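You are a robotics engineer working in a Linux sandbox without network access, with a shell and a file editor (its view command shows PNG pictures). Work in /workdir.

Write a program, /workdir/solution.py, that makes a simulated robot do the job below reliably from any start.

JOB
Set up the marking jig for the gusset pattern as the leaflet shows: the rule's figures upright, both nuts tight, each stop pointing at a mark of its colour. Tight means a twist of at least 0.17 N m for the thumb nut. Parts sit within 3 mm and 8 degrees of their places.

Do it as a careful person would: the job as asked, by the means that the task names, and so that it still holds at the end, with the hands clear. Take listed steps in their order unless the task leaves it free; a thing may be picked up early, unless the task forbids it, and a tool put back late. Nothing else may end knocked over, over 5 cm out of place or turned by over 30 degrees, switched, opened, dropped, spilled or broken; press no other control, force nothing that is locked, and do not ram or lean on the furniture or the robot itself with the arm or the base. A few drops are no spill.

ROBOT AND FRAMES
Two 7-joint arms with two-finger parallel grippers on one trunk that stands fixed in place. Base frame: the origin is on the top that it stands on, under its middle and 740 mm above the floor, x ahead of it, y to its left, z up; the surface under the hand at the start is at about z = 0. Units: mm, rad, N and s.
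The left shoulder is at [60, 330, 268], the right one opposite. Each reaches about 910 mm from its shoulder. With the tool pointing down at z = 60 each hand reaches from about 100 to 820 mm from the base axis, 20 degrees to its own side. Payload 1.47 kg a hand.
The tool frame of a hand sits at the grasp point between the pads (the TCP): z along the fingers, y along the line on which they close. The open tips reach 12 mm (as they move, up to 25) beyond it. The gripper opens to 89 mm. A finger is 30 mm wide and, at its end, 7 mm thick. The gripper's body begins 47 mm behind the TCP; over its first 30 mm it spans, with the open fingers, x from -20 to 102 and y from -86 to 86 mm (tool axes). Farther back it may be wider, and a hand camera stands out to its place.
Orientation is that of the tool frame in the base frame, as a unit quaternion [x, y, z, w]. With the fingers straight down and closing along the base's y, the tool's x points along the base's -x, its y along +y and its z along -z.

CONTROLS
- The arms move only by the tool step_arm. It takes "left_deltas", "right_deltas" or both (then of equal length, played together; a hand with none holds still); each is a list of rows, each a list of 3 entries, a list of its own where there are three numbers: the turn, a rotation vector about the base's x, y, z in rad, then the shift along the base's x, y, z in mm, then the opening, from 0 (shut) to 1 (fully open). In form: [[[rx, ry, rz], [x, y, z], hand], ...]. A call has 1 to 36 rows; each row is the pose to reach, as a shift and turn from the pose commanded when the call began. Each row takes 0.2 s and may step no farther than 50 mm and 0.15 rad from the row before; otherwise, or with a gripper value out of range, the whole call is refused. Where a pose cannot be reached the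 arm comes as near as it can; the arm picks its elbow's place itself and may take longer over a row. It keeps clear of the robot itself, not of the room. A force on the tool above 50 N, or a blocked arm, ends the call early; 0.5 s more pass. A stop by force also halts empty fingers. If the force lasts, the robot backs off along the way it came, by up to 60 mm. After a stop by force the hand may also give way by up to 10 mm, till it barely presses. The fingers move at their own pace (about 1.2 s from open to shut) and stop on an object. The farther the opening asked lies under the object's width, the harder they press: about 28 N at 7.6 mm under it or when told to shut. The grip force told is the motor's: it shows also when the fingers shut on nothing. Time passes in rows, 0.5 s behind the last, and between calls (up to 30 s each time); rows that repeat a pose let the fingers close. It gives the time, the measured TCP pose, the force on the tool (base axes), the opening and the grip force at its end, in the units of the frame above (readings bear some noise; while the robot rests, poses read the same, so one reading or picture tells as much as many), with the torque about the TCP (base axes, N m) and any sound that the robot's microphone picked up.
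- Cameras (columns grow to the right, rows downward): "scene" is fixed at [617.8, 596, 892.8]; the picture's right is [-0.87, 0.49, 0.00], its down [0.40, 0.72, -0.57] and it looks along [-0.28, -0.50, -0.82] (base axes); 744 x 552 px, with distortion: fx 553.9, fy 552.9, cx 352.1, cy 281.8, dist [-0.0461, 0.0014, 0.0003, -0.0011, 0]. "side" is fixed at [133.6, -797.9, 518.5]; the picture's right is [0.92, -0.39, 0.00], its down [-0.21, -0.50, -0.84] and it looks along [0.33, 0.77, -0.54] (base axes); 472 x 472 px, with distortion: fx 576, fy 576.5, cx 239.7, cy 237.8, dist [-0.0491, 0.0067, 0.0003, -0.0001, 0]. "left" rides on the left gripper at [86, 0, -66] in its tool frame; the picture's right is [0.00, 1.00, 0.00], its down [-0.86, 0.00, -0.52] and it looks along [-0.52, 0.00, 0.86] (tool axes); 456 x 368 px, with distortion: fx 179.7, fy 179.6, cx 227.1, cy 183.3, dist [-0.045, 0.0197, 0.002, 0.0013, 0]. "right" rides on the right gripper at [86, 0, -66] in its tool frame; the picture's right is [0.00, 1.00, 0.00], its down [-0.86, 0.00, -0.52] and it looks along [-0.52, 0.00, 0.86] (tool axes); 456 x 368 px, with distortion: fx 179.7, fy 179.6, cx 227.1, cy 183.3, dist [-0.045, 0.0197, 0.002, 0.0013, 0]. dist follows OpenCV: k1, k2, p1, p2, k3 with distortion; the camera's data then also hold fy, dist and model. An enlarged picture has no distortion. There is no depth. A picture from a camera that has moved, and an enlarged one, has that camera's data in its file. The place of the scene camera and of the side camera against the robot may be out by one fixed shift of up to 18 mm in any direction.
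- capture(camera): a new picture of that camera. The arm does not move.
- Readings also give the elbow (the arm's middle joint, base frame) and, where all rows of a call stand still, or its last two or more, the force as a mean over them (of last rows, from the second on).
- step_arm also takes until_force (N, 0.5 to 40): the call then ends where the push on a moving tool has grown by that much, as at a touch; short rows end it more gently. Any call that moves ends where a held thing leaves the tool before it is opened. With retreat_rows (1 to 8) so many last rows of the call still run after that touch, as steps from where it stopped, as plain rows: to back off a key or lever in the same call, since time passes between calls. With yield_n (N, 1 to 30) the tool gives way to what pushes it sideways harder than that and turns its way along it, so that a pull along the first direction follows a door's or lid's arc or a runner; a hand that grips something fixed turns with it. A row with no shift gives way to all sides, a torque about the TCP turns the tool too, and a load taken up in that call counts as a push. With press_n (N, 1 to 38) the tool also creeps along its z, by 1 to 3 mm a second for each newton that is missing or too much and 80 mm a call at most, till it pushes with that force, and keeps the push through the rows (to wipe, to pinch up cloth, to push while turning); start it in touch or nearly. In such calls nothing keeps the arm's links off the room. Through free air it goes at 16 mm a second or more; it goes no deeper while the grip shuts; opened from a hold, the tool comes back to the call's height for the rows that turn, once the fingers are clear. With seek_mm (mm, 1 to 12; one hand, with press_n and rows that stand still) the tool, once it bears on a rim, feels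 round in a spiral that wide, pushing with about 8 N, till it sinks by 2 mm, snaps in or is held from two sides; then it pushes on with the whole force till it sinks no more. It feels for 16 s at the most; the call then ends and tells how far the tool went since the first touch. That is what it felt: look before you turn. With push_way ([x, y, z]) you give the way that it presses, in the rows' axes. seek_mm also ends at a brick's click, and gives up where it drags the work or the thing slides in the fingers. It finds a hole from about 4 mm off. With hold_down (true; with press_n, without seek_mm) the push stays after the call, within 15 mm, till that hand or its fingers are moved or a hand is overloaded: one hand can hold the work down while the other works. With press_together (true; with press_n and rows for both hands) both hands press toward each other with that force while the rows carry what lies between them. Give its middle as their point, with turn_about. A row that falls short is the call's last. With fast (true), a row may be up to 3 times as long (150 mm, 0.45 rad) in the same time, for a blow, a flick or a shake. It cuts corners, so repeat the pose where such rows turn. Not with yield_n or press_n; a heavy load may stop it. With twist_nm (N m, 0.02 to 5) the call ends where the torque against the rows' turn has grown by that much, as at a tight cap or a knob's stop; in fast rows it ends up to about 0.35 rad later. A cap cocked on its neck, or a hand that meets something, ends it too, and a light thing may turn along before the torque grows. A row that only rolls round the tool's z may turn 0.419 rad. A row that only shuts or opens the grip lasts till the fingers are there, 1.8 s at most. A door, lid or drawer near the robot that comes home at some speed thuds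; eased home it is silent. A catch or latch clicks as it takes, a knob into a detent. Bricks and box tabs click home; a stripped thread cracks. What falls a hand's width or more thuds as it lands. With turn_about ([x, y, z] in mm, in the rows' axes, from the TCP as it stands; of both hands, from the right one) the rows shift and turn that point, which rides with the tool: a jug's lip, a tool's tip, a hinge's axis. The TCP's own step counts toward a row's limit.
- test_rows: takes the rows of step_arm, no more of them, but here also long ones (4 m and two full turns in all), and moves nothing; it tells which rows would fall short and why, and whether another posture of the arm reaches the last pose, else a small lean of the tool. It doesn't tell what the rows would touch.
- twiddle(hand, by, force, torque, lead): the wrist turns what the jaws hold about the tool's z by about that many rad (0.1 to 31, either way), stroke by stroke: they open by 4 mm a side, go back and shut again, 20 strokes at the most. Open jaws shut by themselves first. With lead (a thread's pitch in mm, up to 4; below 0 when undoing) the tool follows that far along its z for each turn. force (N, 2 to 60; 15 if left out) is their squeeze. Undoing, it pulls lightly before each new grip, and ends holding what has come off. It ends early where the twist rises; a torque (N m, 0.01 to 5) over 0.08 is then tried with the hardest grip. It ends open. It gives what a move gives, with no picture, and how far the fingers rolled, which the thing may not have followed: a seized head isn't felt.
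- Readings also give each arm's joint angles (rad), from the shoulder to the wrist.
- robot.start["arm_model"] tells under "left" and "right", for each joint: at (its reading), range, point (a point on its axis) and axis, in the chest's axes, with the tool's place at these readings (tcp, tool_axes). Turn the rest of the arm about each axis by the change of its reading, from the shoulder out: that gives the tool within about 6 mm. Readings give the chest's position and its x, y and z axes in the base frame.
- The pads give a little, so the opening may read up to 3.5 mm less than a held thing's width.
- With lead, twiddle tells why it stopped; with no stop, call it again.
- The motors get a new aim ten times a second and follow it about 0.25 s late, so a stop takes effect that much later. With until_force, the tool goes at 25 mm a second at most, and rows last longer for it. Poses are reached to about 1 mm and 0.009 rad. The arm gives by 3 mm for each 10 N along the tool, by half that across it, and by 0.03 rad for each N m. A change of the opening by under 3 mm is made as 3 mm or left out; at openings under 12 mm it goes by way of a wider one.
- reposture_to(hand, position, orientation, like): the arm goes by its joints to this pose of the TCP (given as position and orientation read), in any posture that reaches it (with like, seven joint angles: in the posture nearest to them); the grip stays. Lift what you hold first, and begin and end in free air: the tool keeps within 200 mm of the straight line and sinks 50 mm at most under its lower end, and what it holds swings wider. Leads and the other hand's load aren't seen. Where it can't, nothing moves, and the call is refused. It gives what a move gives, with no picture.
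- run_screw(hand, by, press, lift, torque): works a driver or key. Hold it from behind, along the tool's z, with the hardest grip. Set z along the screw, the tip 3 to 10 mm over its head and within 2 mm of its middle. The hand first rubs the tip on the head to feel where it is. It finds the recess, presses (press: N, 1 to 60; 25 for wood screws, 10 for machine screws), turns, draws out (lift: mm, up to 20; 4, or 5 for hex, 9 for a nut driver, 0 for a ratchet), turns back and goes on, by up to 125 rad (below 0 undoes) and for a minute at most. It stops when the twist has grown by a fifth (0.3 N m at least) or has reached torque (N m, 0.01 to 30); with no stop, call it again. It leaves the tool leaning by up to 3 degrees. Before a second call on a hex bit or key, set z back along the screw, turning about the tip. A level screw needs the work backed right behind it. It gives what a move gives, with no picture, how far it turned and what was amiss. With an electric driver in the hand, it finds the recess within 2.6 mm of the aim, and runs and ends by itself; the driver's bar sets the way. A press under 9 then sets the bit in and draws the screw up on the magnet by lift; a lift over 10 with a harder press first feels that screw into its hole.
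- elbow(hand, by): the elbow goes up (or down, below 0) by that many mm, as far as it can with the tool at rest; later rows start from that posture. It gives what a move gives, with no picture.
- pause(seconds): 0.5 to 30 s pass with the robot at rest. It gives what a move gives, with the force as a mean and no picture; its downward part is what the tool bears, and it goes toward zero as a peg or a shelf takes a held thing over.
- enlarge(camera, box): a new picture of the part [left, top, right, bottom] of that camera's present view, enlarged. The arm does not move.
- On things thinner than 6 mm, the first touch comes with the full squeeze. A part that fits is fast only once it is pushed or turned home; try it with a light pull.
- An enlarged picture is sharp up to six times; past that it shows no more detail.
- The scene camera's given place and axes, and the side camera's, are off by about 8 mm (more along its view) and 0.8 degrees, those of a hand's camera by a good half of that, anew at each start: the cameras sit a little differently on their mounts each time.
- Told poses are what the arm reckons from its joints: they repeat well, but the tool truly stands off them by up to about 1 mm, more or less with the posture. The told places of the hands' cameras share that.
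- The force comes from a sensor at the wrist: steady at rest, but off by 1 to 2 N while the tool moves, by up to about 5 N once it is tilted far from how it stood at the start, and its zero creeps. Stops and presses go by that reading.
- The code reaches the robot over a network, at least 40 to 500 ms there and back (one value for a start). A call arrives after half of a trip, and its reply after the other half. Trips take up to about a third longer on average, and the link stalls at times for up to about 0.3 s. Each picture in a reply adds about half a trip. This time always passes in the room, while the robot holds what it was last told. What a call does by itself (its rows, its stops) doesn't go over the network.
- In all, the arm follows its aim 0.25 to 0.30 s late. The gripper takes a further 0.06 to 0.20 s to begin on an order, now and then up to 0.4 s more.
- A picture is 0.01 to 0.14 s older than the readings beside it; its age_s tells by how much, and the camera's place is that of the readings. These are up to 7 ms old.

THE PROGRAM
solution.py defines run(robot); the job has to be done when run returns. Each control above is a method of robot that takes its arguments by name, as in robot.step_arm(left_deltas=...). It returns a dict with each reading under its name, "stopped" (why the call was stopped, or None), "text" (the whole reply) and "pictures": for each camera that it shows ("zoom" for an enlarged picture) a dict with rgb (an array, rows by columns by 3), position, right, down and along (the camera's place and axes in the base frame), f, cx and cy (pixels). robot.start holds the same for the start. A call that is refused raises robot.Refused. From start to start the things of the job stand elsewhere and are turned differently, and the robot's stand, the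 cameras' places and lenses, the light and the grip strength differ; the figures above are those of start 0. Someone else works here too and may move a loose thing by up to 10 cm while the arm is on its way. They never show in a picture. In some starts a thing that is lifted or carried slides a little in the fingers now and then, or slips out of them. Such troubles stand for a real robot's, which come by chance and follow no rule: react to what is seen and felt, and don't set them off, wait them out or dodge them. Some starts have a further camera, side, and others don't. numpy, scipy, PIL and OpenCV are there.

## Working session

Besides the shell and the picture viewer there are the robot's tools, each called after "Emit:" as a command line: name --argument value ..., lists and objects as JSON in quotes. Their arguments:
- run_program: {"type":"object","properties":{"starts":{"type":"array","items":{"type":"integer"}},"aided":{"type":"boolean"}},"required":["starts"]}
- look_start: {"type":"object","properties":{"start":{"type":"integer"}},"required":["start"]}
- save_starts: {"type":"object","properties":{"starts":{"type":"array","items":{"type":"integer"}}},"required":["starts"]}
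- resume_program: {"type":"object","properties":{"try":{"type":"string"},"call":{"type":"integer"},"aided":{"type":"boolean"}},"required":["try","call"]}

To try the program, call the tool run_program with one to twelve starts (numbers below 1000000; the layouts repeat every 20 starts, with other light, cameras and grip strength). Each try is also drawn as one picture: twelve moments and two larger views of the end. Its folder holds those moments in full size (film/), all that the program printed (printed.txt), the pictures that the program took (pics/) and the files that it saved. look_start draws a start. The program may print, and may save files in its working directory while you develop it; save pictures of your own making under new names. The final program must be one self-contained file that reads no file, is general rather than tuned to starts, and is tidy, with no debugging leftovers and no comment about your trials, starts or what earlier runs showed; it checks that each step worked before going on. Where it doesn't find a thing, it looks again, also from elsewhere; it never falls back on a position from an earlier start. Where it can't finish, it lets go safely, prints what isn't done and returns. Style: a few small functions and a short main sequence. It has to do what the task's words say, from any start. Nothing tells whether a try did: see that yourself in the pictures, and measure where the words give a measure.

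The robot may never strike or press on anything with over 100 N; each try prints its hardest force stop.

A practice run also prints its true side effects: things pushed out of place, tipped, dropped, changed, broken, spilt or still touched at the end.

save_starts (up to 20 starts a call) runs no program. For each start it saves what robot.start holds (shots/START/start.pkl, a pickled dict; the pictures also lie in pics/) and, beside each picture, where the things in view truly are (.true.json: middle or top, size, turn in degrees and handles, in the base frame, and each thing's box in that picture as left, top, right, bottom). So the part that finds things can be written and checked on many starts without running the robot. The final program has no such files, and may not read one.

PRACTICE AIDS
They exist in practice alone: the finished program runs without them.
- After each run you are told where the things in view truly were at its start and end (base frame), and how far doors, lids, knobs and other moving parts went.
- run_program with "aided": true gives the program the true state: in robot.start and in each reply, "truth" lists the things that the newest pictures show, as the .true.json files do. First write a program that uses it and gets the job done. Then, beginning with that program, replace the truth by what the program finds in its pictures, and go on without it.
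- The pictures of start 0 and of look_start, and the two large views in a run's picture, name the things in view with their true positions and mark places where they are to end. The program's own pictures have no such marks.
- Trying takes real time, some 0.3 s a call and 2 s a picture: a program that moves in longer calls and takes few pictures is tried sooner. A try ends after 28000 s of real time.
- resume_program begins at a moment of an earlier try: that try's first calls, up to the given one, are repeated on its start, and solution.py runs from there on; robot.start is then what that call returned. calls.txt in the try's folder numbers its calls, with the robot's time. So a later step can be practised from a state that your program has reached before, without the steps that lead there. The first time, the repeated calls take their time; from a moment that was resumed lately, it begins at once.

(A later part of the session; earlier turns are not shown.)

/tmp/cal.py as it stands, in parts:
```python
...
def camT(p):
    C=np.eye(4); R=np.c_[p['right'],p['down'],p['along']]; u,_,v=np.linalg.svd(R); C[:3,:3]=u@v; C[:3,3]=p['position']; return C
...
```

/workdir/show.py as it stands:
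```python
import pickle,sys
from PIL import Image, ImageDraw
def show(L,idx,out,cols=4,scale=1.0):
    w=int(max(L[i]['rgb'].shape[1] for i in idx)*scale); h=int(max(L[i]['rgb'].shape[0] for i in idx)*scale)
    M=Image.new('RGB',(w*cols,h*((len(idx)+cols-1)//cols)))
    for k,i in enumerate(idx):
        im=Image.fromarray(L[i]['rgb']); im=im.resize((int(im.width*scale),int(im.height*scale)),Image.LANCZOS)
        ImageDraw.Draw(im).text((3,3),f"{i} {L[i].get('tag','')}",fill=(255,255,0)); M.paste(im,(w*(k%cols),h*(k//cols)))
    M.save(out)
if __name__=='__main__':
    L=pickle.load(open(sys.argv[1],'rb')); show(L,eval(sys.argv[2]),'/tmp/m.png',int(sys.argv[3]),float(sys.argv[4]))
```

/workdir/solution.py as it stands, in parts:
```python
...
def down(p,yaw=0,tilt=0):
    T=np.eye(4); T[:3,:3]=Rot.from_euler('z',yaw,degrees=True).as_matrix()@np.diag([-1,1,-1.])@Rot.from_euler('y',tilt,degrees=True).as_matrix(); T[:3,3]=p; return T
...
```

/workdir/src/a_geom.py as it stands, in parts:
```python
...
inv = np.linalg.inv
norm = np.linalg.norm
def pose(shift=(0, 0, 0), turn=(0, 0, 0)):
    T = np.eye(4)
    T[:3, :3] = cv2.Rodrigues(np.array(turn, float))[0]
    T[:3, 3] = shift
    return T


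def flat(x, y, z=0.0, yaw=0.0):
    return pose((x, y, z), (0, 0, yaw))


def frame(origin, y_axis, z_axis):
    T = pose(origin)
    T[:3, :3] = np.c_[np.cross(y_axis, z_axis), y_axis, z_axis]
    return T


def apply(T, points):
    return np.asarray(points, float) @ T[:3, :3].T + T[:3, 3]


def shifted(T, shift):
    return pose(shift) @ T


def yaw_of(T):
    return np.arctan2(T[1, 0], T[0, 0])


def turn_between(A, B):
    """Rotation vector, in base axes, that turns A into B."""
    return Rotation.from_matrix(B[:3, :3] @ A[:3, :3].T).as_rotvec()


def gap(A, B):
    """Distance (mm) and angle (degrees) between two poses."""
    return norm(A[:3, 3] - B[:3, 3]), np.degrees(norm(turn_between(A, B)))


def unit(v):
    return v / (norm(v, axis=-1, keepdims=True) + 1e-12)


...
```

View /tmp/m.png

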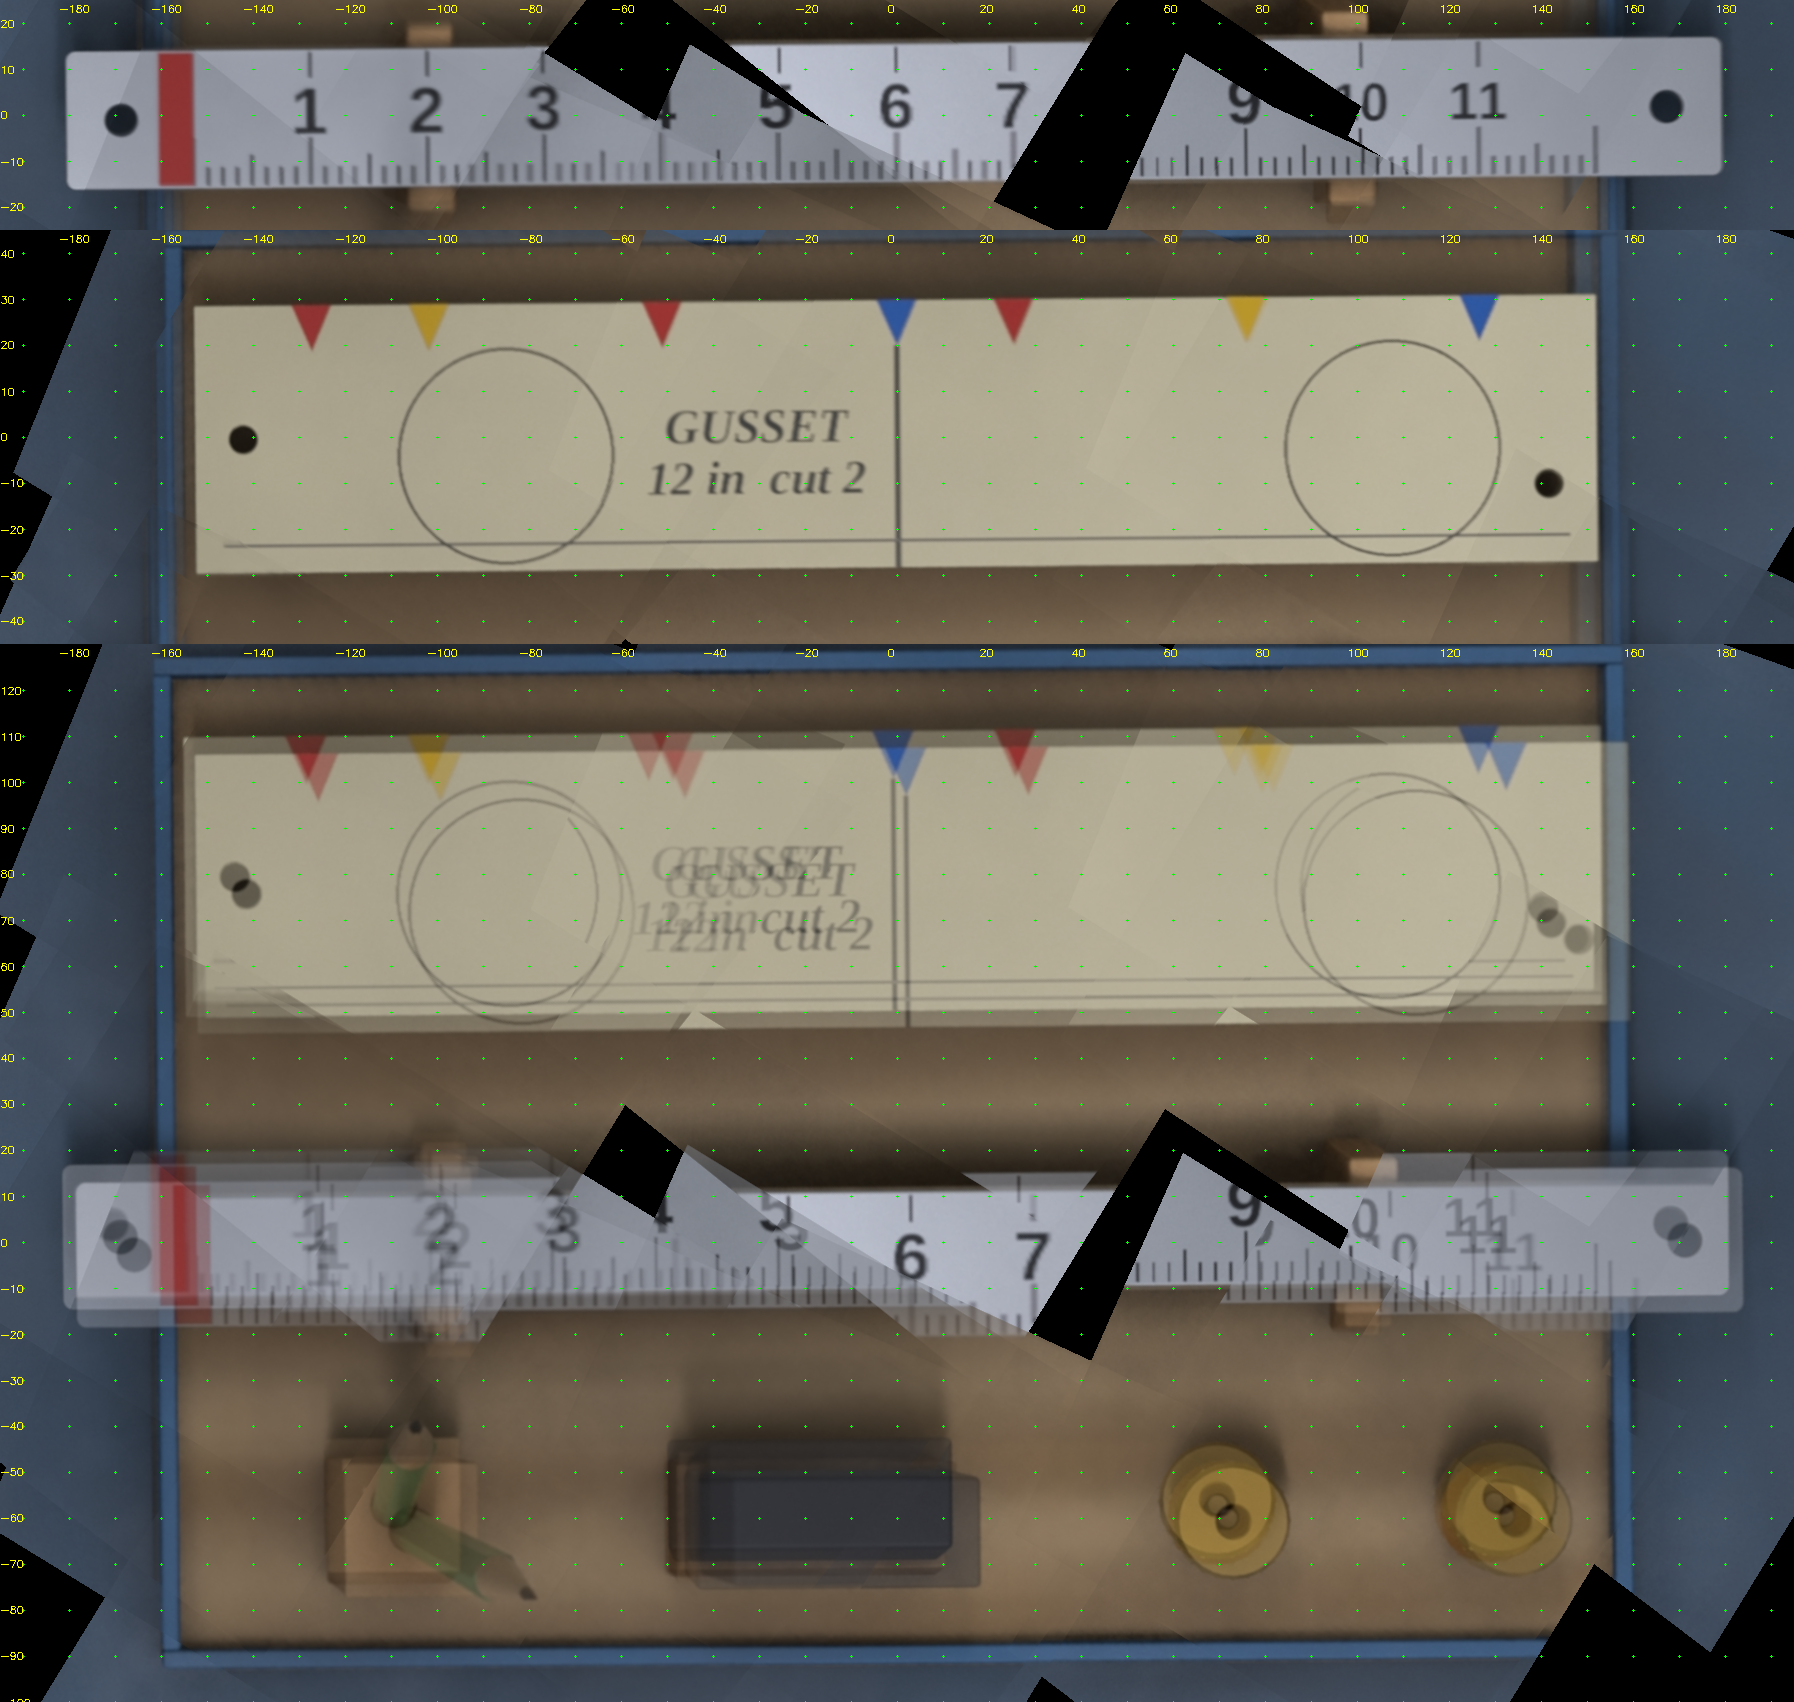

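```bash
cd /workdir
cat > /tmp/kin.py <<'EOF'
import sys; sys.path.insert(0,'/workdir/src')
from a_geom import *
class Chain:
    """Kinematics of one arm."""
    def __init__(self, start, side):
        model = start["arm_model"][side]
        chest = pose(start["chest position"])
        self.at, self.range = np.array(model["at"]), np.array(model["range"])
        self.points, self.axes = apply(chest, model["point"]), unit(np.array(model["axis"]))
        self.tool = chest @ frame(model["tcp"], *unit(np.array(model["tool_axes"][1:])))
    def forward(self, q):
        T, points, axes = np.eye(4), [], []
        for point, axis, angle in zip(self.points, self.axes, q - self.at):
            points.append(T[:3, :3] @ point + T[:3, 3])
            axes.append(T[:3, :3] @ axis)
            joint = pose(turn=axis * angle)
            joint[:3, 3] = point - joint[:3, :3] @ point
            T = T @ joint
        return T @ self.tool, np.array(points), np.array(axes)
if __name__=='__main__':
    import pickle
    for i in range(20):
        s=pickle.load(open(f'/workdir/shots/{i}/start.pkl','rb'))
        out=[]
        for h in('left','right'):
            c=Chain(s,h); T,p,a=c.forward(np.zeros(7))
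            if i==0: print(h,T.round(3),p.round(1),a.round(3),sep='\n')
            pic=s['pictures'][h]; C=pose(pic['position']); C[:3,:3]=np.c_[pic['right'],pic['down'],pic['along']]
            Tt=pose(s[h+'_position'],Rotation.from_quat(s[h+'_orientation']).as_rotvec())
            M=inv(Tt)@C
            out.append((M[:3,3].round(1).tolist(),M[:3,2].round(4).tolist(),np.round(s[h+'_joint angles'],2).tolist()))
        print(i,s['chest position'],*out)
EOF
python3 /tmp/kin.py
```

```text
left
[[-1.000000e+00  0.000000e+00  0.000000e+00 -4.102900e+01]
 [-0.000000e+00 -1.000000e+00 -0.000000e+00  3.300950e+02]
 [ 0.000000e+00 -0.000000e+00  1.000000e+00  1.150425e+03]
 [ 0.000000e+00  0.000000e+00  0.000000e+00  1.000000e+00]]
[[  60.1  330.1  268.1]
 [  60.1  330.1  268.1]
 [  60.1  330.1  561.2]
 [ 112.6  330.1  561.2]
 [  35.1  330.1  903.6]
 [  35.1  330.1  903.6]
 [ -41.   330.1 1000.6]]
[[ 0.  0. -1.]
 [-0.  1.  0.]
 [-0.  0. -1.]
 [-0.  1. -0.]
 [-0.  0. -1.]
 [-0.  1. -0.]
 [-0.  0. -1.]]
right
[[-1.00000e+00  0.00000e+00 -0.00000e+00 -4.07770e+01]
 [-0.00000e+00 -1.00000e+00  0.00000e+00 -3.29855e+02]
 [-0.00000e+00  0.00000e+00  1.00000e+00  1.15035e+03]
 [ 0.00000e+00  0.00000e+00  0.00000e+00  1.00000e+00]]
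[[  60.1 -329.9  268.1]
 [  60.1 -329.9  268.1]
 [  60.2 -329.9  561.2]
 [ 112.7 -329.9  561.1]
 [  35.2 -329.9  903.6]
 [  35.2 -329.9  903.6]
 [ -40.8 -329.9 1000.6]]
[[ 0.  0.  1.]
 [-0.  1.  0.]
 [ 0. -0.  1.]
 [-0.  1.  0.]
 [ 0. -0.  1.]
 [ 0.  1. -0.]
 [-0.  0.  1.]]
0 [0.1, 0.1, 268.1] ([86.6, 1.0, -65.9], [-0.5149, 0.0017, 0.8572], [1.07, -0.45, -0.41, 2.17, -0.18, 1.4, -2.41]) ([86.7, -0.1, -67.1], [-0.5155, 0.0025, 0.8569], [1.34, -0.66, -0.77, 2.17, -0.44, 1.49, -2.42])
1 [0.1, -0.1, 268.1] ([87.4, 0.1, -65.8], [-0.5167, 0.0013, 0.8562], [0.85, -0.28, -0.18, 2.08, -0.05, 1.33, -2.46]) ([86.4, -0.5, -66.8], [-0.5171, 0.0021, 0.8559], [1.34, -0.65, -0.77, 2.15, -0.44, 1.5, -2.42])
2 [-0.0, 0.2, 267.8] ([85.6, 0.5, -65.6], [-0.5159, -0.0005, 0.8567], [0.6, -0.53, -0.3, 2.25, -0.15, 1.41, -2.77]) ([86.4, 0.2, -66.9], [-0.5166, -0.0011, 0.8563], [0.93, -0.17, -0.43, 2.09, -0.08, 1.21, -2.61])
3 [-0.2, 0.0, 268.0] ([87.9, -1.1, -65.2], [-0.5175, 0.0006, 0.8557], [-0.56, -0.38, 0.21, 2.17, 0.08, 1.35, 2.75]) ([86.1, -0.3, -67.0], [-0.5181, 0.0, 0.8553], [0.76, 0.06, 0.09, 1.8, -0.0, 1.28, -2.29])
4 [-0.1, -0.0, 268.2] ([87.5, 0.3, -65.8], [-0.5157, -0.0003, 0.8568], [0.84, -0.27, -0.17, 1.99, -0.04, 1.42, -2.46]) ([86.7, -0.2, -67.4], [-0.5159, -0.0011, 0.8567], [1.84, -0.8, -1.46, 1.83, -0.8, 1.47, -2.61])
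5 [0.1, 0.1, 267.9] ([87.0, -1.0, -65.9], [-0.5168, -0.0001, 0.8562], [1.07, -0.44, -0.4, 2.14, -0.17, 1.41, -2.41]) ([86.2, -0.1, -67.2], [-0.517, 0.002, 0.856], [1.41, -0.56, -0.83, 2.14, -0.41, 1.42, -2.42])
6 [-0.1, -0.0, 267.9] ([85.8, -1.0, -66.0], [-0.5186, -0.0007, 0.855], [1.06, -0.4, -0.4, 2.17, -0.16, 1.34, -2.41]) ([86.0, 0.2, -67.0], [-0.5185, -0.0003, 0.8551], [1.33, -0.68, -0.83, 2.3, -0.49, 1.36, -2.41])
7 [0.0, -0.1, 267.9] ([86.1, -1.2, -65.7], [-0.5169, 0.0001, 0.8561], [0.76, 0.06, 0.08, 1.83, -0.0, 1.26, -2.3]) ([85.8, -0.0, -67.4], [-0.5168, 0.0007, 0.8561], [-1.05, -0.38, 0.42, 2.08, 0.16, 1.42, 2.46])
8 [0.0, -0.2, 268.0] ([85.5, 0.1, -65.8], [-0.5179, 0.001, 0.8554], [0.66, -0.37, -0.27, 2.15, -0.1, 1.35, -2.71]) ([86.4, 0.4, -66.8], [-0.5189, -0.0001, 0.8549], [1.54, -0.59, -1.04, 2.22, -0.53, 1.29, -2.41])
9 [-0.1, 0.0, 268.0] ([85.3, 0.1, -66.1], [-0.5167, -0.0014, 0.8561], [0.7, -0.2, -0.23, 2.11, -0.05, 1.23, -2.66]) ([86.6, 0.6, -67.0], [-0.5171, -0.0017, 0.8559], [1.51, -0.43, -0.92, 2.1, -0.35, 1.32, -2.42])
10 [-0.2, 0.0, 268.0] ([85.4, 0.1, -65.5], [-0.5167, -0.0011, 0.8561], [1.01, -0.93, -0.56, 2.25, -0.44, 1.72, -2.56]) ([86.5, 0.3, -66.9], [-0.5157, -0.0016, 0.8568], [0.33, 0.19, 0.32, 1.57, -0.06, 1.39, -2.49])
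11 [0.0, -0.0, 268.0] ([87.5, 0.2, -65.5], [-0.5172, -0.0015, 0.8558], [1.08, -0.57, -0.43, 2.18, -0.23, 1.5, -2.41]) ([86.5, -0.2, -66.9], [-0.5179, -0.0005, 0.8555], [1.44, -0.44, -0.91, 2.22, -0.36, 1.23, -2.44])
12 [-0.0, -0.1, 268.0] ([87.5, -0.7, -65.7], [-0.5176, 0.0012, 0.8557], [0.39, 0.0, 0.08, 1.95, 0.0, 1.18, -2.67]) ([86.1, -0.5, -67.1], [-0.5169, 0.0008, 0.856], [1.25, -0.47, -1.01, 2.13, -0.41, 1.3, -2.74])
13 [-0.2, -0.0, 268.0] ([85.5, -0.2, -65.6], [-0.5184, -0.0002, 0.8552], [-1.44, -0.27, -0.02, 2.05, -0.0, 1.36, 1.69]) ([86.6, 0.5, -67.1], [-0.5185, -0.0007, 0.8551], [0.58, 0.14, 0.12, 1.63, -0.02, 1.37, -2.45])
14 [-0.1, 0.1, 267.9] ([85.6, -0.3, -66.0], [-0.5156, 0.0001, 0.8568], [1.37, -0.93, -0.78, 2.29, -0.6, 1.61, -2.33]) ([86.8, 0.2, -66.9], [-0.5159, 0.0, 0.8567], [0.52, -0.08, -0.0, 2.06, 0.0, 1.17, -2.62])
15 [-0.1, -0.1, 268.1] ([86.5, -1.0, -65.8], [-0.5172, -0.0003, 0.8559], [1.34, -0.54, -0.99, 2.19, -0.47, 1.3, -2.59]) ([86.2, -0.5, -67.3], [-0.5164, -0.0001, 0.8563], [1.45, -0.33, -0.88, 2.08, -0.26, 1.28, -2.47])
16 [0.1, 0.0, 267.9] ([87.6, -0.4, -65.9], [-0.5171, -0.0018, 0.8559], [1.42, -0.84, -0.79, 2.2, -0.56, 1.6, -2.34]) ([86.8, -0.5, -67.0], [-0.5175, -0.0016, 0.8557], [0.62, -0.18, 0.07, 1.94, 0.01, 1.38, -2.46])
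17 [0.2, -0.1, 268.0] ([85.5, -0.4, -66.2], [-0.5175, 0.0006, 0.8557], [1.45, -0.73, -0.81, 2.11, -0.5, 1.58, -2.36]) ([86.4, 0.5, -66.8], [-0.518, -0.0002, 0.8554], [0.62, -0.15, 0.08, 2.0, 0.01, 1.3, -2.44])
18 [-0.0, 0.0, 268.0] ([85.8, 1.4, -66.1], [-0.5177, 0.0012, 0.8556], [1.4, -0.79, -0.83, 2.26, -0.56, 1.48, -2.35]) ([86.7, 0.1, -67.2], [-0.5173, -0.0001, 0.8558], [0.5, 0.02, 0.1, 1.94, -0.0, 1.18, -2.55])
19 [-0.1, 0.1, 268.1] ([86.8, 0.8, -65.6], [-0.517, -0.0014, 0.8559], [1.44, -0.74, -0.81, 2.14, -0.51, 1.57, -2.35]) ([86.8, 0.0, -66.9], [-0.5172, -0.0007, 0.8558], [0.76, -0.23, -0.09, 1.93, -0.02, 1.44, -2.46])
```

```bash
cd /workdir; cat > /tmp/a.py <<'EOF'
import sys; sys.path.insert(0,'/tmp')
from cal import *
L=pickle.load(open('runs/005_start0/log.pkl','rb'))
last=None
for p in L:
    C=camT(p); T=p['tool']
    if last is not None and np.allclose(last,T): continue
    last=T
    M=pose((86.3,0,-67)); M[:3,:3]=np.array([[0,1,0],[-.8561,0,-.5168],[-.5168,0,.8561]]).T
    Tc=C@inv(M)
    print(p['hand'],T[:3,3],int(np.degrees(yaw_of(T))),(Tc[:3,3]-T[:3,3]).round(1),(turn_between(T,Tc)*1000).round(0))
EOF
python3 /tmp/a.py | head -42
```

```text
left [433.7 150.9 152.2] 180 [-0.4  1.1 -1.1] [1. 0. 1.]
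left [432.8  19.9 152.1] 180 [-0.2  1.  -1.4] [1. 1. 1.]
left [ 433.7 -109.9  152.2] -179 [-1.   1.1 -1.2] [-1.  1. -1.]
left [411.3 118.4 152.4] 110 [-0.3  1.  -1.1] [3. 2. 1.]
left [410.9 -12.1 152.3] 110 [ 0.   1.5 -1.1] [-1.  0.  1.]
left [ 411.8 -118.3  152.8] 110 [-0.2  1.3 -1.3] [ 1.  1. -0.]
left [377.5 132.  200.6] 89 [ 0.1  1.2 -1.2] [ 7. -1.  0.]
left [377.8   1.3 200.7] 89 [-0.4  1.2 -1.5] [-0.  1.  1.]
left [ 377.  -113.   199.6] 89 [-0.3  1.1 -1.3] [2. 2. 0.]
left [521.5 316.5 224.3] -130 [-0.6  1.1 -0.9] [ 2. -3.  0.]
left [415.7 333.3 228. ] -130 [-0.   1.1 -1.2] [2. 6. 0.]
left [327.1 345.9 265.5] -130 [-0.1  1.  -1.3] [ 0.  7. -0.]
left [292.4 413.6 228.7] -130 [-0.6  0.8 -1.3] [1. 0. 0.]
left [600.8 366.4 228.2] -130 [-0.6  0.9 -1.5] [ 0.  1. -0.]
left [342.  484.7 227.2] -130 [-0.2  0.7 -1.1] [ 2.  0. -0.]
left [455.7 467.1 227.4] -130 [-0.3  1.1 -1.5] [ 1.  0. -0.]
left [570.8 449.2 227.5] -130 [-0.7  0.6 -1.2] [ 4. -4. -0.]
left [493.  288.4 224.2] 139 [-0.1  1.2 -1.5] [2. 1. 2.]
left [387.7 306.3 227.8] 139 [ 0.   1.  -1.4] [ 2.  6. -0.]
left [298.8 318.4 264.8] 139 [-0.2  1.3 -1.6] [ 0.  6. -1.]
left [262.7 386.  228.2] 139 [-0.1  0.7 -1.2] [4. 3. 0.]
left [572.5 337.4 227.7] 139 [-0.2  1.8 -1.3] [ 1. -4.  0.]
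left [312.2 456.6 227.1] 139 [-0.   1.4 -1.4] [2. 5. 1.]
left [428.  438.6 227.1] 139 [-0.2  0.8 -1.2] [ 4. -3.  0.]
left [465.6 432.5 225.7] 139 [-0.5  1.5 -1.2] [ 4. -0.  1.]
right [ 291.6 -262.6  135.1] 179 [-0.6 -0.  -0.3] [4. 0. 1.]
right [ 386.1 -285.4  143. ] 179 [-0.9  0.5  0.3] [ 2. -1.  1.]
right [ 479.7 -369.7  133.1] -179 [-0.7  0.5  0.1] [ 0. -2. -1.]
right [ 557.7 -258.5  141.6] 180 [-0.6  0.2 -0.1] [2. 1. 1.]
right [ 489.8 -289.8  138. ] 179 [-0.3  0.1 -0.1] [ 2. -0.  1.]
right [ 254.1 -301.9  134.9] 89 [-0.4  0.6  0. ] [3. 5. 3.]
right [ 346.7 -322.9  143.1] 89 [-0.3  0.3 -0.2] [3. 2. 1.]
right [ 440.7 -408.3  133. ] 89 [-1.   1.2 -0.5] [ 0. -0.  2.]
right [ 519.1 -295.1  141.5] 90 [-0.9  0.4 -0.3] [5. 1. 1.]
right [ 450.4 -328.   138.1] 90 [-0.2  0.1 -0.1] [ 2.  2. -2.]
right [ 280.4 -277.7  138.7] 157 [-0.   0.2 -0.3] [1. 1. 0.]
right [ 373.8 -300.6  146.7] 157 [-0.1  0.3  0. ] [1. 2. 0.]
right [ 467.4 -385.   136.3] 157 [-0.5  0.2 -0.1] [ 1. -1. -2.]
right [ 544.6 -273.3  144.4] 157 [ 0.3  0.1 -0.1] [1. 2. 2.]
right [ 476.7 -305.7  141.6] 157 [ 0.1  0.1 -0.2] [ 1.  2. -0.]
```

```bash
cd /workdir; cat > src/c_view.py <<'EOF'
# ---------------------------------------------------------------- pictures

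MOUNT = frame((86.3, 0, -67), unit(np.array([-0.8561, 0, -0.5168])), unit(np.array([-0.5168, 0, 0.8561])))


def told_camera(picture):
    T = pose(picture["position"])
    T[:3, :3] = Rotation.from_matrix(np.c_[picture["right"], picture["down"], picture["along"]]).as_matrix()
    return T


class View:
    """An undistorted picture of a hand's camera, with the pose and opening of that hand."""

    def __init__(self, picture, tool, mount, opening):
        self.rgb = np.ascontiguousarray(picture["rgb"])
        self.f, self.centre = picture["f"], np.array([picture["cx"], picture["cy"]])
        self.tool, self.mount, self.opening = tool, mount, opening
        self.size = np.array(self.rgb.shape[1::-1])

    @property
    def camera(self):
        return self.tool @ self.mount

    @property
    def eye(self):
        return self.camera[:3, 3]

    def pixels(self, local):
        """Pixels of points given in the camera's frame."""
        return self.centre + self.f * local[..., :2] / np.maximum(local[..., 2:], 1.0)

    def project(self, points):
        return self.pixels(apply(inv(self.camera), points))

    def rays(self, pixels):
        flat_part = (np.asarray(pixels, float) - self.centre) / self.f
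        return unit(np.concatenate([flat_part, np.ones_like(flat_part[..., :1])], -1) @ self.camera[:3, :3].T)

    def on_level(self, pixels, z):
        rays = self.rays(pixels)
        return self.eye + rays * (z - self.eye[2]) / np.minimum(rays[..., 2:], -1e-3)

    def holds(self, pixels, margin=2):
        return ((pixels >= margin) & (pixels < self.size - 1 - margin)).all(-1)
EOF
cat > src/e_arm.py <<'EOF'
# ---------------------------------------------------------------- one arm

OPEN = 88.8
DOWN = pose(turn=(0, np.pi, 0))


def pointing_down(x, y, z, yaw=0.0):
    return flat(x, y, z, yaw) @ DOWN


class Chain:
    """Kinematics of one arm."""

    def __init__(self, start, side):
        model = start["arm_model"][side]
        chest = pose(start["chest position"])
        self.at, self.range = np.array(model["at"]), np.array(model["range"])
        self.points, self.axes = apply(chest, model["point"]), unit(np.array(model["axis"]))
        self.tool = chest @ frame(model["tcp"], *unit(np.array(model["tool_axes"][1:])))
        self.shoulder, self.sense = self.points[0], np.sign(self.axes[0, 2])

    def forward(self, q):
        """The tool's pose, and a point and the direction of each joint's axis."""
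        T, points, axes = np.eye(4), [], []
        for point, axis, angle in zip(self.points, self.axes, q - self.at):
            points.append(T[:3, :3] @ point + T[:3, 3])
            axes.append(T[:3, :3] @ axis)
            joint = pose(turn=axis * angle)
            joint[:3, 3] = point - joint[:3, :3] @ point
            T = T @ joint
        return T @ self.tool, np.array(points), np.array(axes)

    def follow(self, q, goal, steps=30):
        """Joints near q, elbow up, that reach the goal (the last joint unbounded), and how far they miss."""
        for _ in range(steps):
            T, points, axes = self.forward(q)
            miss = np.r_[(goal[:3, 3] - T[:3, 3]) / 300, turn_between(T, goal)]
            J = np.vstack([np.cross(axes, T[:3, 3] - points).T / 300, axes.T])
            back = J.T @ inv(J @ J.T + 1e-3 * np.eye(6))
            upright = -np.array([0, 0, 0.5, 0, 0.1, 0, 0]) * q
            step = back @ miss + (np.eye(7) - inv(J.T @ J + 1e-6 * np.eye(7)) @ J.T @ J) @ upright
            q = q + step * min(1, 0.5 / (abs(step).max() + 1e-9))
            q[:6] = np.clip(q[:6], self.range[:6, 0] + 0.1, self.range[:6, 1] - 0.1)
            if abs(step).max() < 3e-3:
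                break
        return q, norm(miss)

    def solve(self, goal):
        """Elbow-up joints for the goal, or None if it is out of reach."""
        wrist = apply(goal, (0, 0, -250)) - self.shoulder
        if not 180 < norm(wrist) < 700:
            return None
        q = np.array([self.sense * np.arctan2(wrist[1], wrist[0]), 0.1, 0, 1.8, 0, 1.2, 0])
        start = self.forward(q)[0]
        q[6] = self.sense * twist_between(start, goal)
        q, miss = self.follow(q, goal)
        q[6] = (q[6] + np.pi) % (2 * np.pi) - np.pi
        return q if miss < 0.01 else None


def twist_between(A, B):
    """The part of the turn from A to B that is a roll about the tool's z."""
    x, y, z, w = Rotation.from_matrix(A[:3, :3].T @ B[:3, :3]).as_quat(canonical=True)
    return 2 * np.arctan2(z, w)


def between(A, B, twist, part):
    """The pose part of the way from A to B, with this much roll in all."""
    swing = turn_between(A @ flat(0, 0, 0, twist), B)
    T = pose(turn=swing * part) @ A @ flat(0, 0, 0, twist * part)
    T[:3, 3] = A[:3, 3] + part * (B[:3, 3] - A[:3, 3])
    return T


class Arm:
    """Moves one hand to poses in the base frame and takes its pictures."""

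    def __init__(self, robot, side):
        self.robot, self.side = robot, side
        self.chain = Chain(robot.start, side)
        self.mount = MOUNT
        self.lens = robot.start["pictures"][side]
        self.reply = robot.start
        self.pose = self.measured()
        self.asked = OPEN
        self.camera_offset = (told_camera(self.lens) @ inv(MOUNT))[:3, 3] - self.pose[:3, 3]

    def reading(self, name):
        return np.array(self.reply[f"{self.side}_{name}"])

    @property
    def opening(self):
        return float(self.reading("width"))

    def measured(self):
        return pose(self.reading("position"), Rotation.from_quat(self.reading("orientation")).as_rotvec())

    def settle(self):
        self.reply = self.robot.pause(seconds=0.5)
        self.pose = self.measured()

    def play(self, poses, **options):
        """Go through the poses, one a row. False if the call was stopped or fell short."""
        for first in range(0, len(poses), 36):
            batch = poses[first:first + 36]
            rows = [[turn_between(self.pose, T).tolist(), (T[:3, 3] - self.pose[:3, 3]).tolist(), self.asked / OPEN]
                    for T in batch]
            self.reply = self.robot.step_arm(**{f"{self.side}_deltas": rows}, **options)
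            self.pose = batch[-1]
            distance, angle = gap(self.pose, self.measured())
            if self.reply["stopped"] or distance > 4 or angle > 2:
                self.settle()
                return False
        return True

    def twist_to(self, goal):
        """The roll that leads to the goal without running the wrist against its stop."""
        twist = twist_between(self.pose, goal)
        q = self.reading("joint angles")
        for part in (0.25, 0.5, 0.75, 1):
            q = self.chain.follow(q, between(self.pose, goal, twist, part), 8)[0]
        return twist - self.chain.sense * 2 * np.pi * round(q[6] / (2 * np.pi))

    def move(self, goal, stride=48.0, twist=None, **options):
        """Go straight to the goal, at most a stride a row."""
        distance, angle = gap(self.pose, goal)
        if twist is None:
            twist = self.twist_to(goal) if angle > 20 or distance > 100 else twist_between(self.pose, goal)
        swing = norm(turn_between(self.pose @ flat(0, 0, 0, twist), goal))
        n = int(np.ceil(max(distance / stride, (abs(twist) + swing) / 0.145, 1)))
        return self.play([between(self.pose, goal, twist, k / n) for k in range(1, n + 1)], **options)

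    def grip(self, opening):
        self.asked = float(np.clip(opening, 0, OPEN))
        self.play([self.pose])

    def picture(self, box):
        picture = self.robot.enlarge(camera=self.side, box=[float(b) for b in box])["pictures"]["zoom"]
        self.pose = shifted(told_camera(picture) @ inv(MOUNT), -self.camera_offset)
        return View(picture, self.pose, self.mount, self.opening)

    def zoom(self, point, radius):
        """An enlarged picture of what lies within the radius of a point."""
        local = apply(inv(self.pose @ self.mount), point)
        size = np.array(self.lens["rgb"].shape[1::-1])
        half = size * np.clip(self.lens["f"] * radius * norm(local) / local[2] ** 2 / size[1], 1 / 12, 0.45)
        middle = np.clip((self.lens["cx"], self.lens["cy"]) + self.lens["f"] * local[:2] / local[2], half, size - half)
        return self.picture([*(middle - half), *(middle + half)])
EOF
cat > dev_tail.py <<'EOF'
import pickle
LOG=[]
def keep(v,tag,side=''):
    LOG.append(dict(rgb=v.rgb,f=v.f,cx=v.centre[0],cy=v.centre[1],tool=v.tool,mount=v.mount,opening=v.opening,tag=tag,hand=side))
def save(): pickle.dump(LOG,open('log.pkl','wb'))
def viewpose(Xp,dist,yaw,slant):
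    T=pointing_down(0,0,0,np.radians(yaw)); a=np.radians(slant)
    cam=np.array(Xp)-dist*(T[:3,:3]@[-np.sin(a),0,np.cos(a)])
    T[:3,3]=cam-T[:3,:3]@MOUNT[:3,3]; return T
def go(a,T):
    q=a.chain.solve(T); ok=a.move(T)
    print(a.side,ok,T[:3,3].round(),'pred',None if q is None else q.round(2),'real',a.reading('joint angles').round(2))
EOF
cat src/a_geom.py src/c_view.py src/e_arm.py dev_tail.py > solution.py; cat >> solution.py <<'EOF'
def run(robot):
    l,r=Arm(robot,'left'),Arm(robot,'right')
    J=flat(400,70,0,0)@flat(-50,0,0,-np.pi/2)   # start 15
    go(r,pointing_down(230,-560,280,np.radians(-90)))
    for a,sg in ((l,1),(r,-1)):
        for yaw,x in ((20,-120),(110,0),(200,120),(270,60)):
            P=apply(J,(x*sg*0.7,0,20)); go(a,viewpose(P,210,sg*yaw,15))
            keep(a.zoom(P,120),'jig',a.side)
            keep(a.zoom(apply(J,(172,-45,30)),20),'cup',a.side)
        go(a,pointing_down(300,70,200,sg*np.pi)); keep(a.picture([10,8,446,360]),'base',a.side)
        go(a,pointing_down(400,70,280,0.3*sg)); keep(a.picture([10,8,446,360]),'leaf',a.side)
        go(a,pointing_down(350,70,70,sg*np.pi/2))
        for w in ((0,16,30,58,88.8) if a is l else (30,)):
            a.grip(w); keep(a.zoom(a.pose[:3,3],max(35,w*.6)),'finger',a.side)
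            a.move(pointing_down(350,70,50,sg*np.pi/2)); f0=a.reading('contact_force')
            a.move(pointing_down(350,70,28,sg*np.pi/2),stride=1.0,until_force=3)
            print('touch',w,a.opening,a.reading('position'),a.reading('contact_force'),f0)
            a.move(pointing_down(350,70,70,sg*np.pi/2))
        a.grip(OPEN)
        go(a,pointing_down(350,70,220,sg*np.pi/2))
        if a is l:
            for yaw in (60,170,250):
                for tag,P,rad in (('nut',(400,335,20),50),('fence',(253,393,21),40),('pen',(198,385,61),62)):
                    go(a,viewpose(P,260,yaw,35)); keep(a.zoom(P,rad),tag,a.side)
            go(a,pointing_down(230,560,280,np.radians(90)))
    go(r,pointing_down(350,-250,250,-np.pi/2))
    for yaw in (-20,-110,-200):
        for tag,P,rad in (('sq',(193,-261,17),50),('w',(255,-375,25),35),('stop',(448,-226,23),25),('stop',(296,-303,23),25),('rack',(400,-290,20),110)):
            if tag=='sq' and yaw==-20: continue
            go(r,viewpose(P,240,yaw,42)); keep(r.zoom(P,rad),tag,'right')
    go(r,viewpose((330,-280,10),330,-90,15))
    for P in ((230,-220,10),(230,-340,10),(420,-220,10),(420,-340,10)): keep(r.zoom(P,90),'tray','right')
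    save()
EOF
```

```text
(no output)
```

Emit:
run_program --starts '[15]'

```text
start 15: the program ran to its end; ended at 167 s after 130 calls; force stops 0; side effects: none; picture: runs/006_start15/film.png
truly, at the start (base frame, mm): marking jig middle [350.0, 70.0, 18.0], turned -90.0 degrees; gusset pattern middle [339.0, 492.0, 22.0], turned -14.0 degrees; inch rule middle [320.0, 417.0, 23.0], turned -14.0 degrees; end fence middle [253.0, 393.0, 21.0], turned 84.0 degrees; short pencil middle [198.0, 385.0, 61.0], turned -104.0 degrees; try square middle [193.0, -261.0, 17.0], turned -85.0 degrees; brass weight middle [255.0, -375.0, 25.0], turned 157.0 degrees; brass weight middle [280.0, -245.0, 25.0], turned 119.0 degrees; red notch stop middle [338.0, -258.0, 25.0], turned -85.0 degrees; yellow notch stop middle [479.0, -132.0, 16.0], turned 158.0 degrees; red notch stop middle [460.0, -360.0, 23.0], turned 121.0 degrees; blue notch stop middle [334.0, -208.0, 25.0], turned -85.0 degrees; red notch stop middle [448.0, -226.0, 23.0], turned 5.0 degrees; yellow notch stop middle [296.0, -303.0, 23.0], turned 172.0 degrees; blue notch stop middle [418.0, -301.0, 25.0], turned -85.0 degrees; thumb nut middle [373.0, 341.0, 20.0], turned -104.0 degrees
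truly, at the end (base frame, mm): marking jig middle [350.0, 70.0, 18.0], turned -90.0 degrees; gusset pattern middle [339.0, 492.0, 22.0], turned -14.0 degrees; inch rule middle [320.0, 417.0, 23.0], turned -14.0 degrees; end fence middle [253.0, 393.0, 21.0], turned 84.0 degrees; short pencil middle [198.0, 385.0, 61.0], turned -104.0 degrees; try square middle [193.0, -261.0, 17.0], turned -85.0 degrees; brass weight middle [255.0, -375.0, 25.0], turned 157.0 degrees; brass weight middle [280.0, -245.0, 25.0], turned 119.0 degrees; red notch stop middle [338.0, -258.0, 25.0], turned -85.0 degrees; yellow notch stop middle [479.0, -132.0, 16.0], turned 158.0 degrees; red notch stop middle [460.0, -360.0, 23.0], turned 121.0 degrees; blue notch stop middle [334.0, -208.0, 25.0], turned -85.0 degrees; red notch stop middle [448.0, -226.0, 23.0], turned 5.0 degrees; yellow notch stop middle [296.0, -303.0, 23.0], turned 172.0 degrees; blue notch stop middle [418.0, -301.0, 25.0], turned -85.0 degrees; thumb nut middle [373.0, 341.0, 20.0], turned -104.0 degrees
.   2.1  0.   1.02 1.03] real [ 1.73  0.02 -0.7   2.11  0.02  1.02  1.01]
right True [400.  70. 280.] pred [ 0.87  0.16 -0.    1.7   0.    1.29 -1.98] real [ 1.42  0.19 -0.62  1.69  0.12  1.29 -2.06]
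right True [350.  70.  70.] pred [ 0.94  0.31  0.    2.14  0.    0.69 -0.63] real [ 1.63  0.41 -0.71  2.12  0.39  0.75 -0.9 ]
touch 30 30.1 [349.4  69.8  44.7] [-0.3  0.1  0.4] [-0.4  0.4  0.3]
right True [350.  70. 220.] pred [ 0.94  0.09  0.    1.96  0.    1.09 -0.63] real [ 1.67  0.13 -0.76  1.95  0.1   1.1  -0.7 ]
right True [ 350. -250.  250.] pred [ 0.27 -0.61 -0.    2.52  0.    1.23 -1.3 ] real [ 1.25 -0.88 -0.74  2.48 -0.55  1.41 -0.75]
right False [ 185. -350.  136.] pred None real [ 0.95 -1.76 -0.74  3.01 -0.76  1.86 -1.74]
right True [ 378. -201.  134.] pred [ 0.39 -0.29 -0.    2.63  0.    0.8  -2.41] real [ 1.79 -1.12 -1.25  2.53 -1.06  1.37 -1.59]
right True [ 226. -278.  134.] pred None real [ 1.18 -1.59 -0.84  3.03 -0.85  1.66 -1.71]
right True [ 330. -265.  131.] pred [ 0.24 -0.54 -0.    2.83  0.    0.85 -2.56] real [ 1.47 -1.29 -1.12  2.73 -1.05  1.48 -1.69]
right True [ 218. -191.  128.] pred [ 0.72 -0.9  -0.    3.03  0.    1.01 -0.5 ] real [ 1.34 -1.08 -0.68  2.99 -0.64  1.2   0.02]
right True [ 280. -305.  136.] pred [ 0.11 -0.85 -0.    2.98  0.    1.   -1.11] real [ 1.02 -1.26 -0.9   2.91 -0.85  1.41 -0.39]
right True [ 473. -156.  134.] pred [ 0.4   0.06 -0.    2.26  0.    0.82 -0.82] real [ 2.13 -0.66 -1.6   2.2  -0.77  1.07 -0.26]
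right True [ 321. -233.  134.] pred [ 0.35 -0.55 -0.    2.83  0.    0.86 -0.87] real [ 1.37 -0.96 -1.    2.76 -0.84  1.19 -0.19]
right True [ 425. -220.  131.] pred [ 0.29 -0.15 -0.    2.5   0.    0.79 -0.93] real [ 1.7  -0.73 -1.34  2.45 -0.83  1.07 -0.3 ]
right True [ 263. -286.  128.] pred [ 0.21 -0.92  0.    3.04  0.    1.02  0.56] real [ 0.82 -1.1  -0.68  3.   -0.64  1.21  1.07]
right True [ 325. -400.  136.] pred [-0.26 -0.57  0.    2.84  0.    0.88  0.09] real [ 0.73 -0.97 -0.97  2.78 -0.82  1.2   0.76]
right True [ 518. -251.  134.] pred [0.17 0.1  0.   2.2  0.   0.83 0.52] real [ 2.02 -0.42 -1.78  2.19 -0.52  0.93  0.9 ]
right True [ 366. -328.  134.] pred [ 0.01 -0.43  0.    2.75  0.    0.83  0.35] real [ 1.   -0.75 -0.98  2.7  -0.72  1.05  0.92]
right True [ 470. -315.  131.] pred [ 0.04 -0.06  0.    2.41  0.    0.79  0.38] real [ 1.51 -0.41 -1.44  2.38 -0.53  0.9   0.78]
right True [ 330. -281.  262.] pred [ 0.18 -0.71 -0.    2.55  0.    1.3  -1.39] real [ 1.37 -1.16 -0.76  2.49 -0.69  1.65 -0.63]
```

```bash
cd /workdir; d=runs/006_start15; head -32 $d/printed.txt; python3 -c "
import pickle
L=pickle.load(open('$d/log.pkl','rb')); print([(i,p['tag']) for i,p in enumerate(L)])"; python3 show.py $d/log.pkl "[8,9,1,3]+list(range(15,24))+[35,39,41]" 4 1.0
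```

```text
right True [ 230. -560.  280.] pred [-0.93 -0.67 -0.    2.47  0.    1.34 -2.5 ] real [ 0.33 -1.13 -0.77  2.41 -0.69  1.69 -1.73]
left True [380. 165. 156.] pred [ 0.48 -0.27 -0.    2.54  0.    0.87 -2.32] real [ 1.34 -0.4  -0.84  2.53 -0.37  0.92 -2.03]
left True [339. 100. 156.] pred [ 0.69 -0.26 -0.    2.54  0.    0.87 -0.53] real [ 1.16 -0.29 -0.46  2.52 -0.16  0.89 -0.4 ]
left True [320. -25. 156.] pred [ 0.94 -0.01  0.    2.27  0.    0.88  1.29] real [ 1.12 -0.   -0.18  2.26 -0.01  0.88  1.3 ]
left True [350.  -4. 156.] pred [ 0.86  0.   -0.    2.26  0.    0.88  2.43] real [ 1.04  0.   -0.18  2.26 -0.    0.88  2.44]
left True [300.  70. 200.] pred [ 0.83 -0.36  0.    2.49  0.    1.02  0.83] real [ 1.24 -0.39 -0.39  2.48 -0.17  1.03  0.97]
left True [400.  70. 280.] pred [ 0.65 -0.17 -0.    2.07  0.    1.24 -2.19] real [ 1.76 -0.33 -0.98  2.06 -0.28  1.28 -1.95]
left True [350.  70.  70.] pred [ 0.73  0.02 -0.    2.53  0.    0.58 -0.84] real [ 1.62  0.04 -0.88  2.53  0.06  0.58 -0.87]
touch 0 0.0 [350.3  69.5  44.5] [ 0.1 -0.3  0.6] [ 0.7 -0.3 -0.2]
touch 16 16.0 [350.2  70.   45.6] [ 0.3 -0.3 -0.2] [ 0.3  0.1 -0.1]
touch 30 30.1 [350.6  70.3  44.9] [ 0.8 -0.3  0.1] [ 0.  -0.9  0.2]
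touch 58 58.0 [349.8  70.1  41.7] [ 0.4 -0.4  0.3] [ 0.2 -0.5 -0.1]
touch 88.8 88.7 [350.   70.   32.4] [ 0.4 -0.3  0.4] [ 0.1 -0.4  0.3]
left True [350.  70. 220.] pred [ 0.73 -0.26 -0.    2.33  0.    1.07 -0.84] real [ 1.59 -0.38 -0.78  2.33 -0.3   1.1  -0.59]
left True [369. 281. 166.] pred [ 0.16 -0.47 -0.    2.67  0.    0.94 -1.94] real [ 1.24 -0.86 -0.98  2.62 -0.75  1.21 -1.31]
left True [222. 339. 167.] pred [-0.05 -1.28 -0.    3.04 -0.    1.38 -2.15] real [ 0.74 -1.54 -0.64  2.98 -0.64  1.67 -1.45]
left False [167. 331. 207.] pred [-0.01 -1.58 -0.    2.98 -0.    1.74 -2.1 ] real [ 0.73 -1.64 -0.5   2.98 -0.51  1.78 -1.44]
left True [462. 324. 166.] pred [ 0.01 -0.14  0.    2.39  0.    0.9  -0.16] real [ 0.84 -0.21 -0.8   2.38 -0.19  0.91 -0.01]
left True [315. 382. 167.] pred [-0.2  -0.7  -0.    2.82  0.    1.02 -0.38] real [ 0.46 -0.86 -0.64  2.8  -0.52  1.14  0.07]
left True [260. 374. 207.] pred [-0.22 -1.02 -0.    2.85  0.    1.31 -0.39] real [ 0.4  -1.15 -0.48  2.82 -0.44  1.44  0.08]
left True [421. 394. 166.] pred [-0.18 -0.26  0.    2.5   0.    0.9   1.05] real [ 0.3  -0.29 -0.46  2.5  -0.16  0.92  1.18]
left True [274. 452. 167.] pred [-0.52 -0.77  0.    2.85  0.    1.05  0.7 ] real [ 0.   -0.87 -0.51  2.84 -0.42  1.13  1.06]
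left True [219. 444. 207.] pred [-0.62 -1.07  0.    2.87  0.    1.34  0.6 ] real [-0.08 -1.16 -0.42  2.84 -0.39  1.44  1.03]
left True [230. 560. 280.] pred [-0.93 -0.67 -0.    2.47  0.    1.34 -2.51] real [ 0.68 -1.47 -0.77  2.36 -0.88  2.01 -1.46]
right True [380. -25. 156.] pred [ 0.76  0.   -0.    2.26  0.    0.88 -2.03] real [ 1.31  0.01 -0.55  2.25  0.    0.89 -2.04]
right True [339.  40. 156.] pred [ 0.92  0.07  0.    2.18  0.    0.89 -0.3 ] real [ 1.35  0.07 -0.44  2.18  0.03  0.9  -0.32]
right True [320. 165. 156.] pred [1.09 0.36 0.   1.78 0.   1.   1.44] real [ 1.61  0.43 -0.61  1.77  0.28  1.03  1.25]
right True [350. 144. 156.] pred [1.02 0.35 0.   1.8  0.   0.99 2.59] real [ 1.73  0.49 -0.83  1.78  0.4   1.06  2.33]
right True [300.  70. 200.] pred [1.03 0.02 0.   2.1  0.   1.02 1.03] real [ 1.73  0.02 -0.7   2.11  0.02  1.02  1.01]
right True [400.  70. 280.] pred [ 0.87  0.16 -0.    1.7   0.    1.29 -1.98] real [ 1.42  0.19 -0.62  1.69  0.12  1.29 -2.06]
right True [350.  70.  70.] pred [ 0.94  0.31  0.    2.14  0.    0.69 -0.63] real [ 1.63  0.41 -0.71  2.12  0.39  0.75 -0.9 ]
touch 30 30.1 [349.4  69.8  44.7] [-0.3  0.1  0.4] [-0.4  0.4  0.3]
[(0, 'jig'), (1, 'cup'), (2, 'jig'), (3, 'cup'), (4, 'jig'), (5, 'cup'), (6, 'jig'), (7, 'cup'), (8, 'base'), (9, 'leaf'), (10, 'finger'), (11, 'finger'), (12, 'finger'), (13, 'finger'), (14, 'finger'), (15, 'nut'), (16, 'fence'), (17, 'pen'), (18, 'nut'), (19, 'fence'), (20, 'pen'), (21, 'nut'), (22, 'fence'), (23, 'pen'), (24, 'jig'), (25, 'cup'), (26, 'jig'), (27, 'cup'), (28, 'jig'), (29, 'cup'), (30, 'jig'), (31, 'cup'), (32, 'base'), (33, 'leaf'), (34, 'finger'), (35, 'w'), (36, 'stop'), (37, 'stop'), (38, 'rack'), (39, 'sq'), (40, 'w'), (41, 'stop'), (42, 'stop'), (43, 'rack'), (44, 'sq'), (45, 'w'), (46, 'stop'),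 (47, 'stop'), (48, 'rack'), (49, 'tray'), (50, 'tray'), (51, 'tray'), (52, 'tray')]
```

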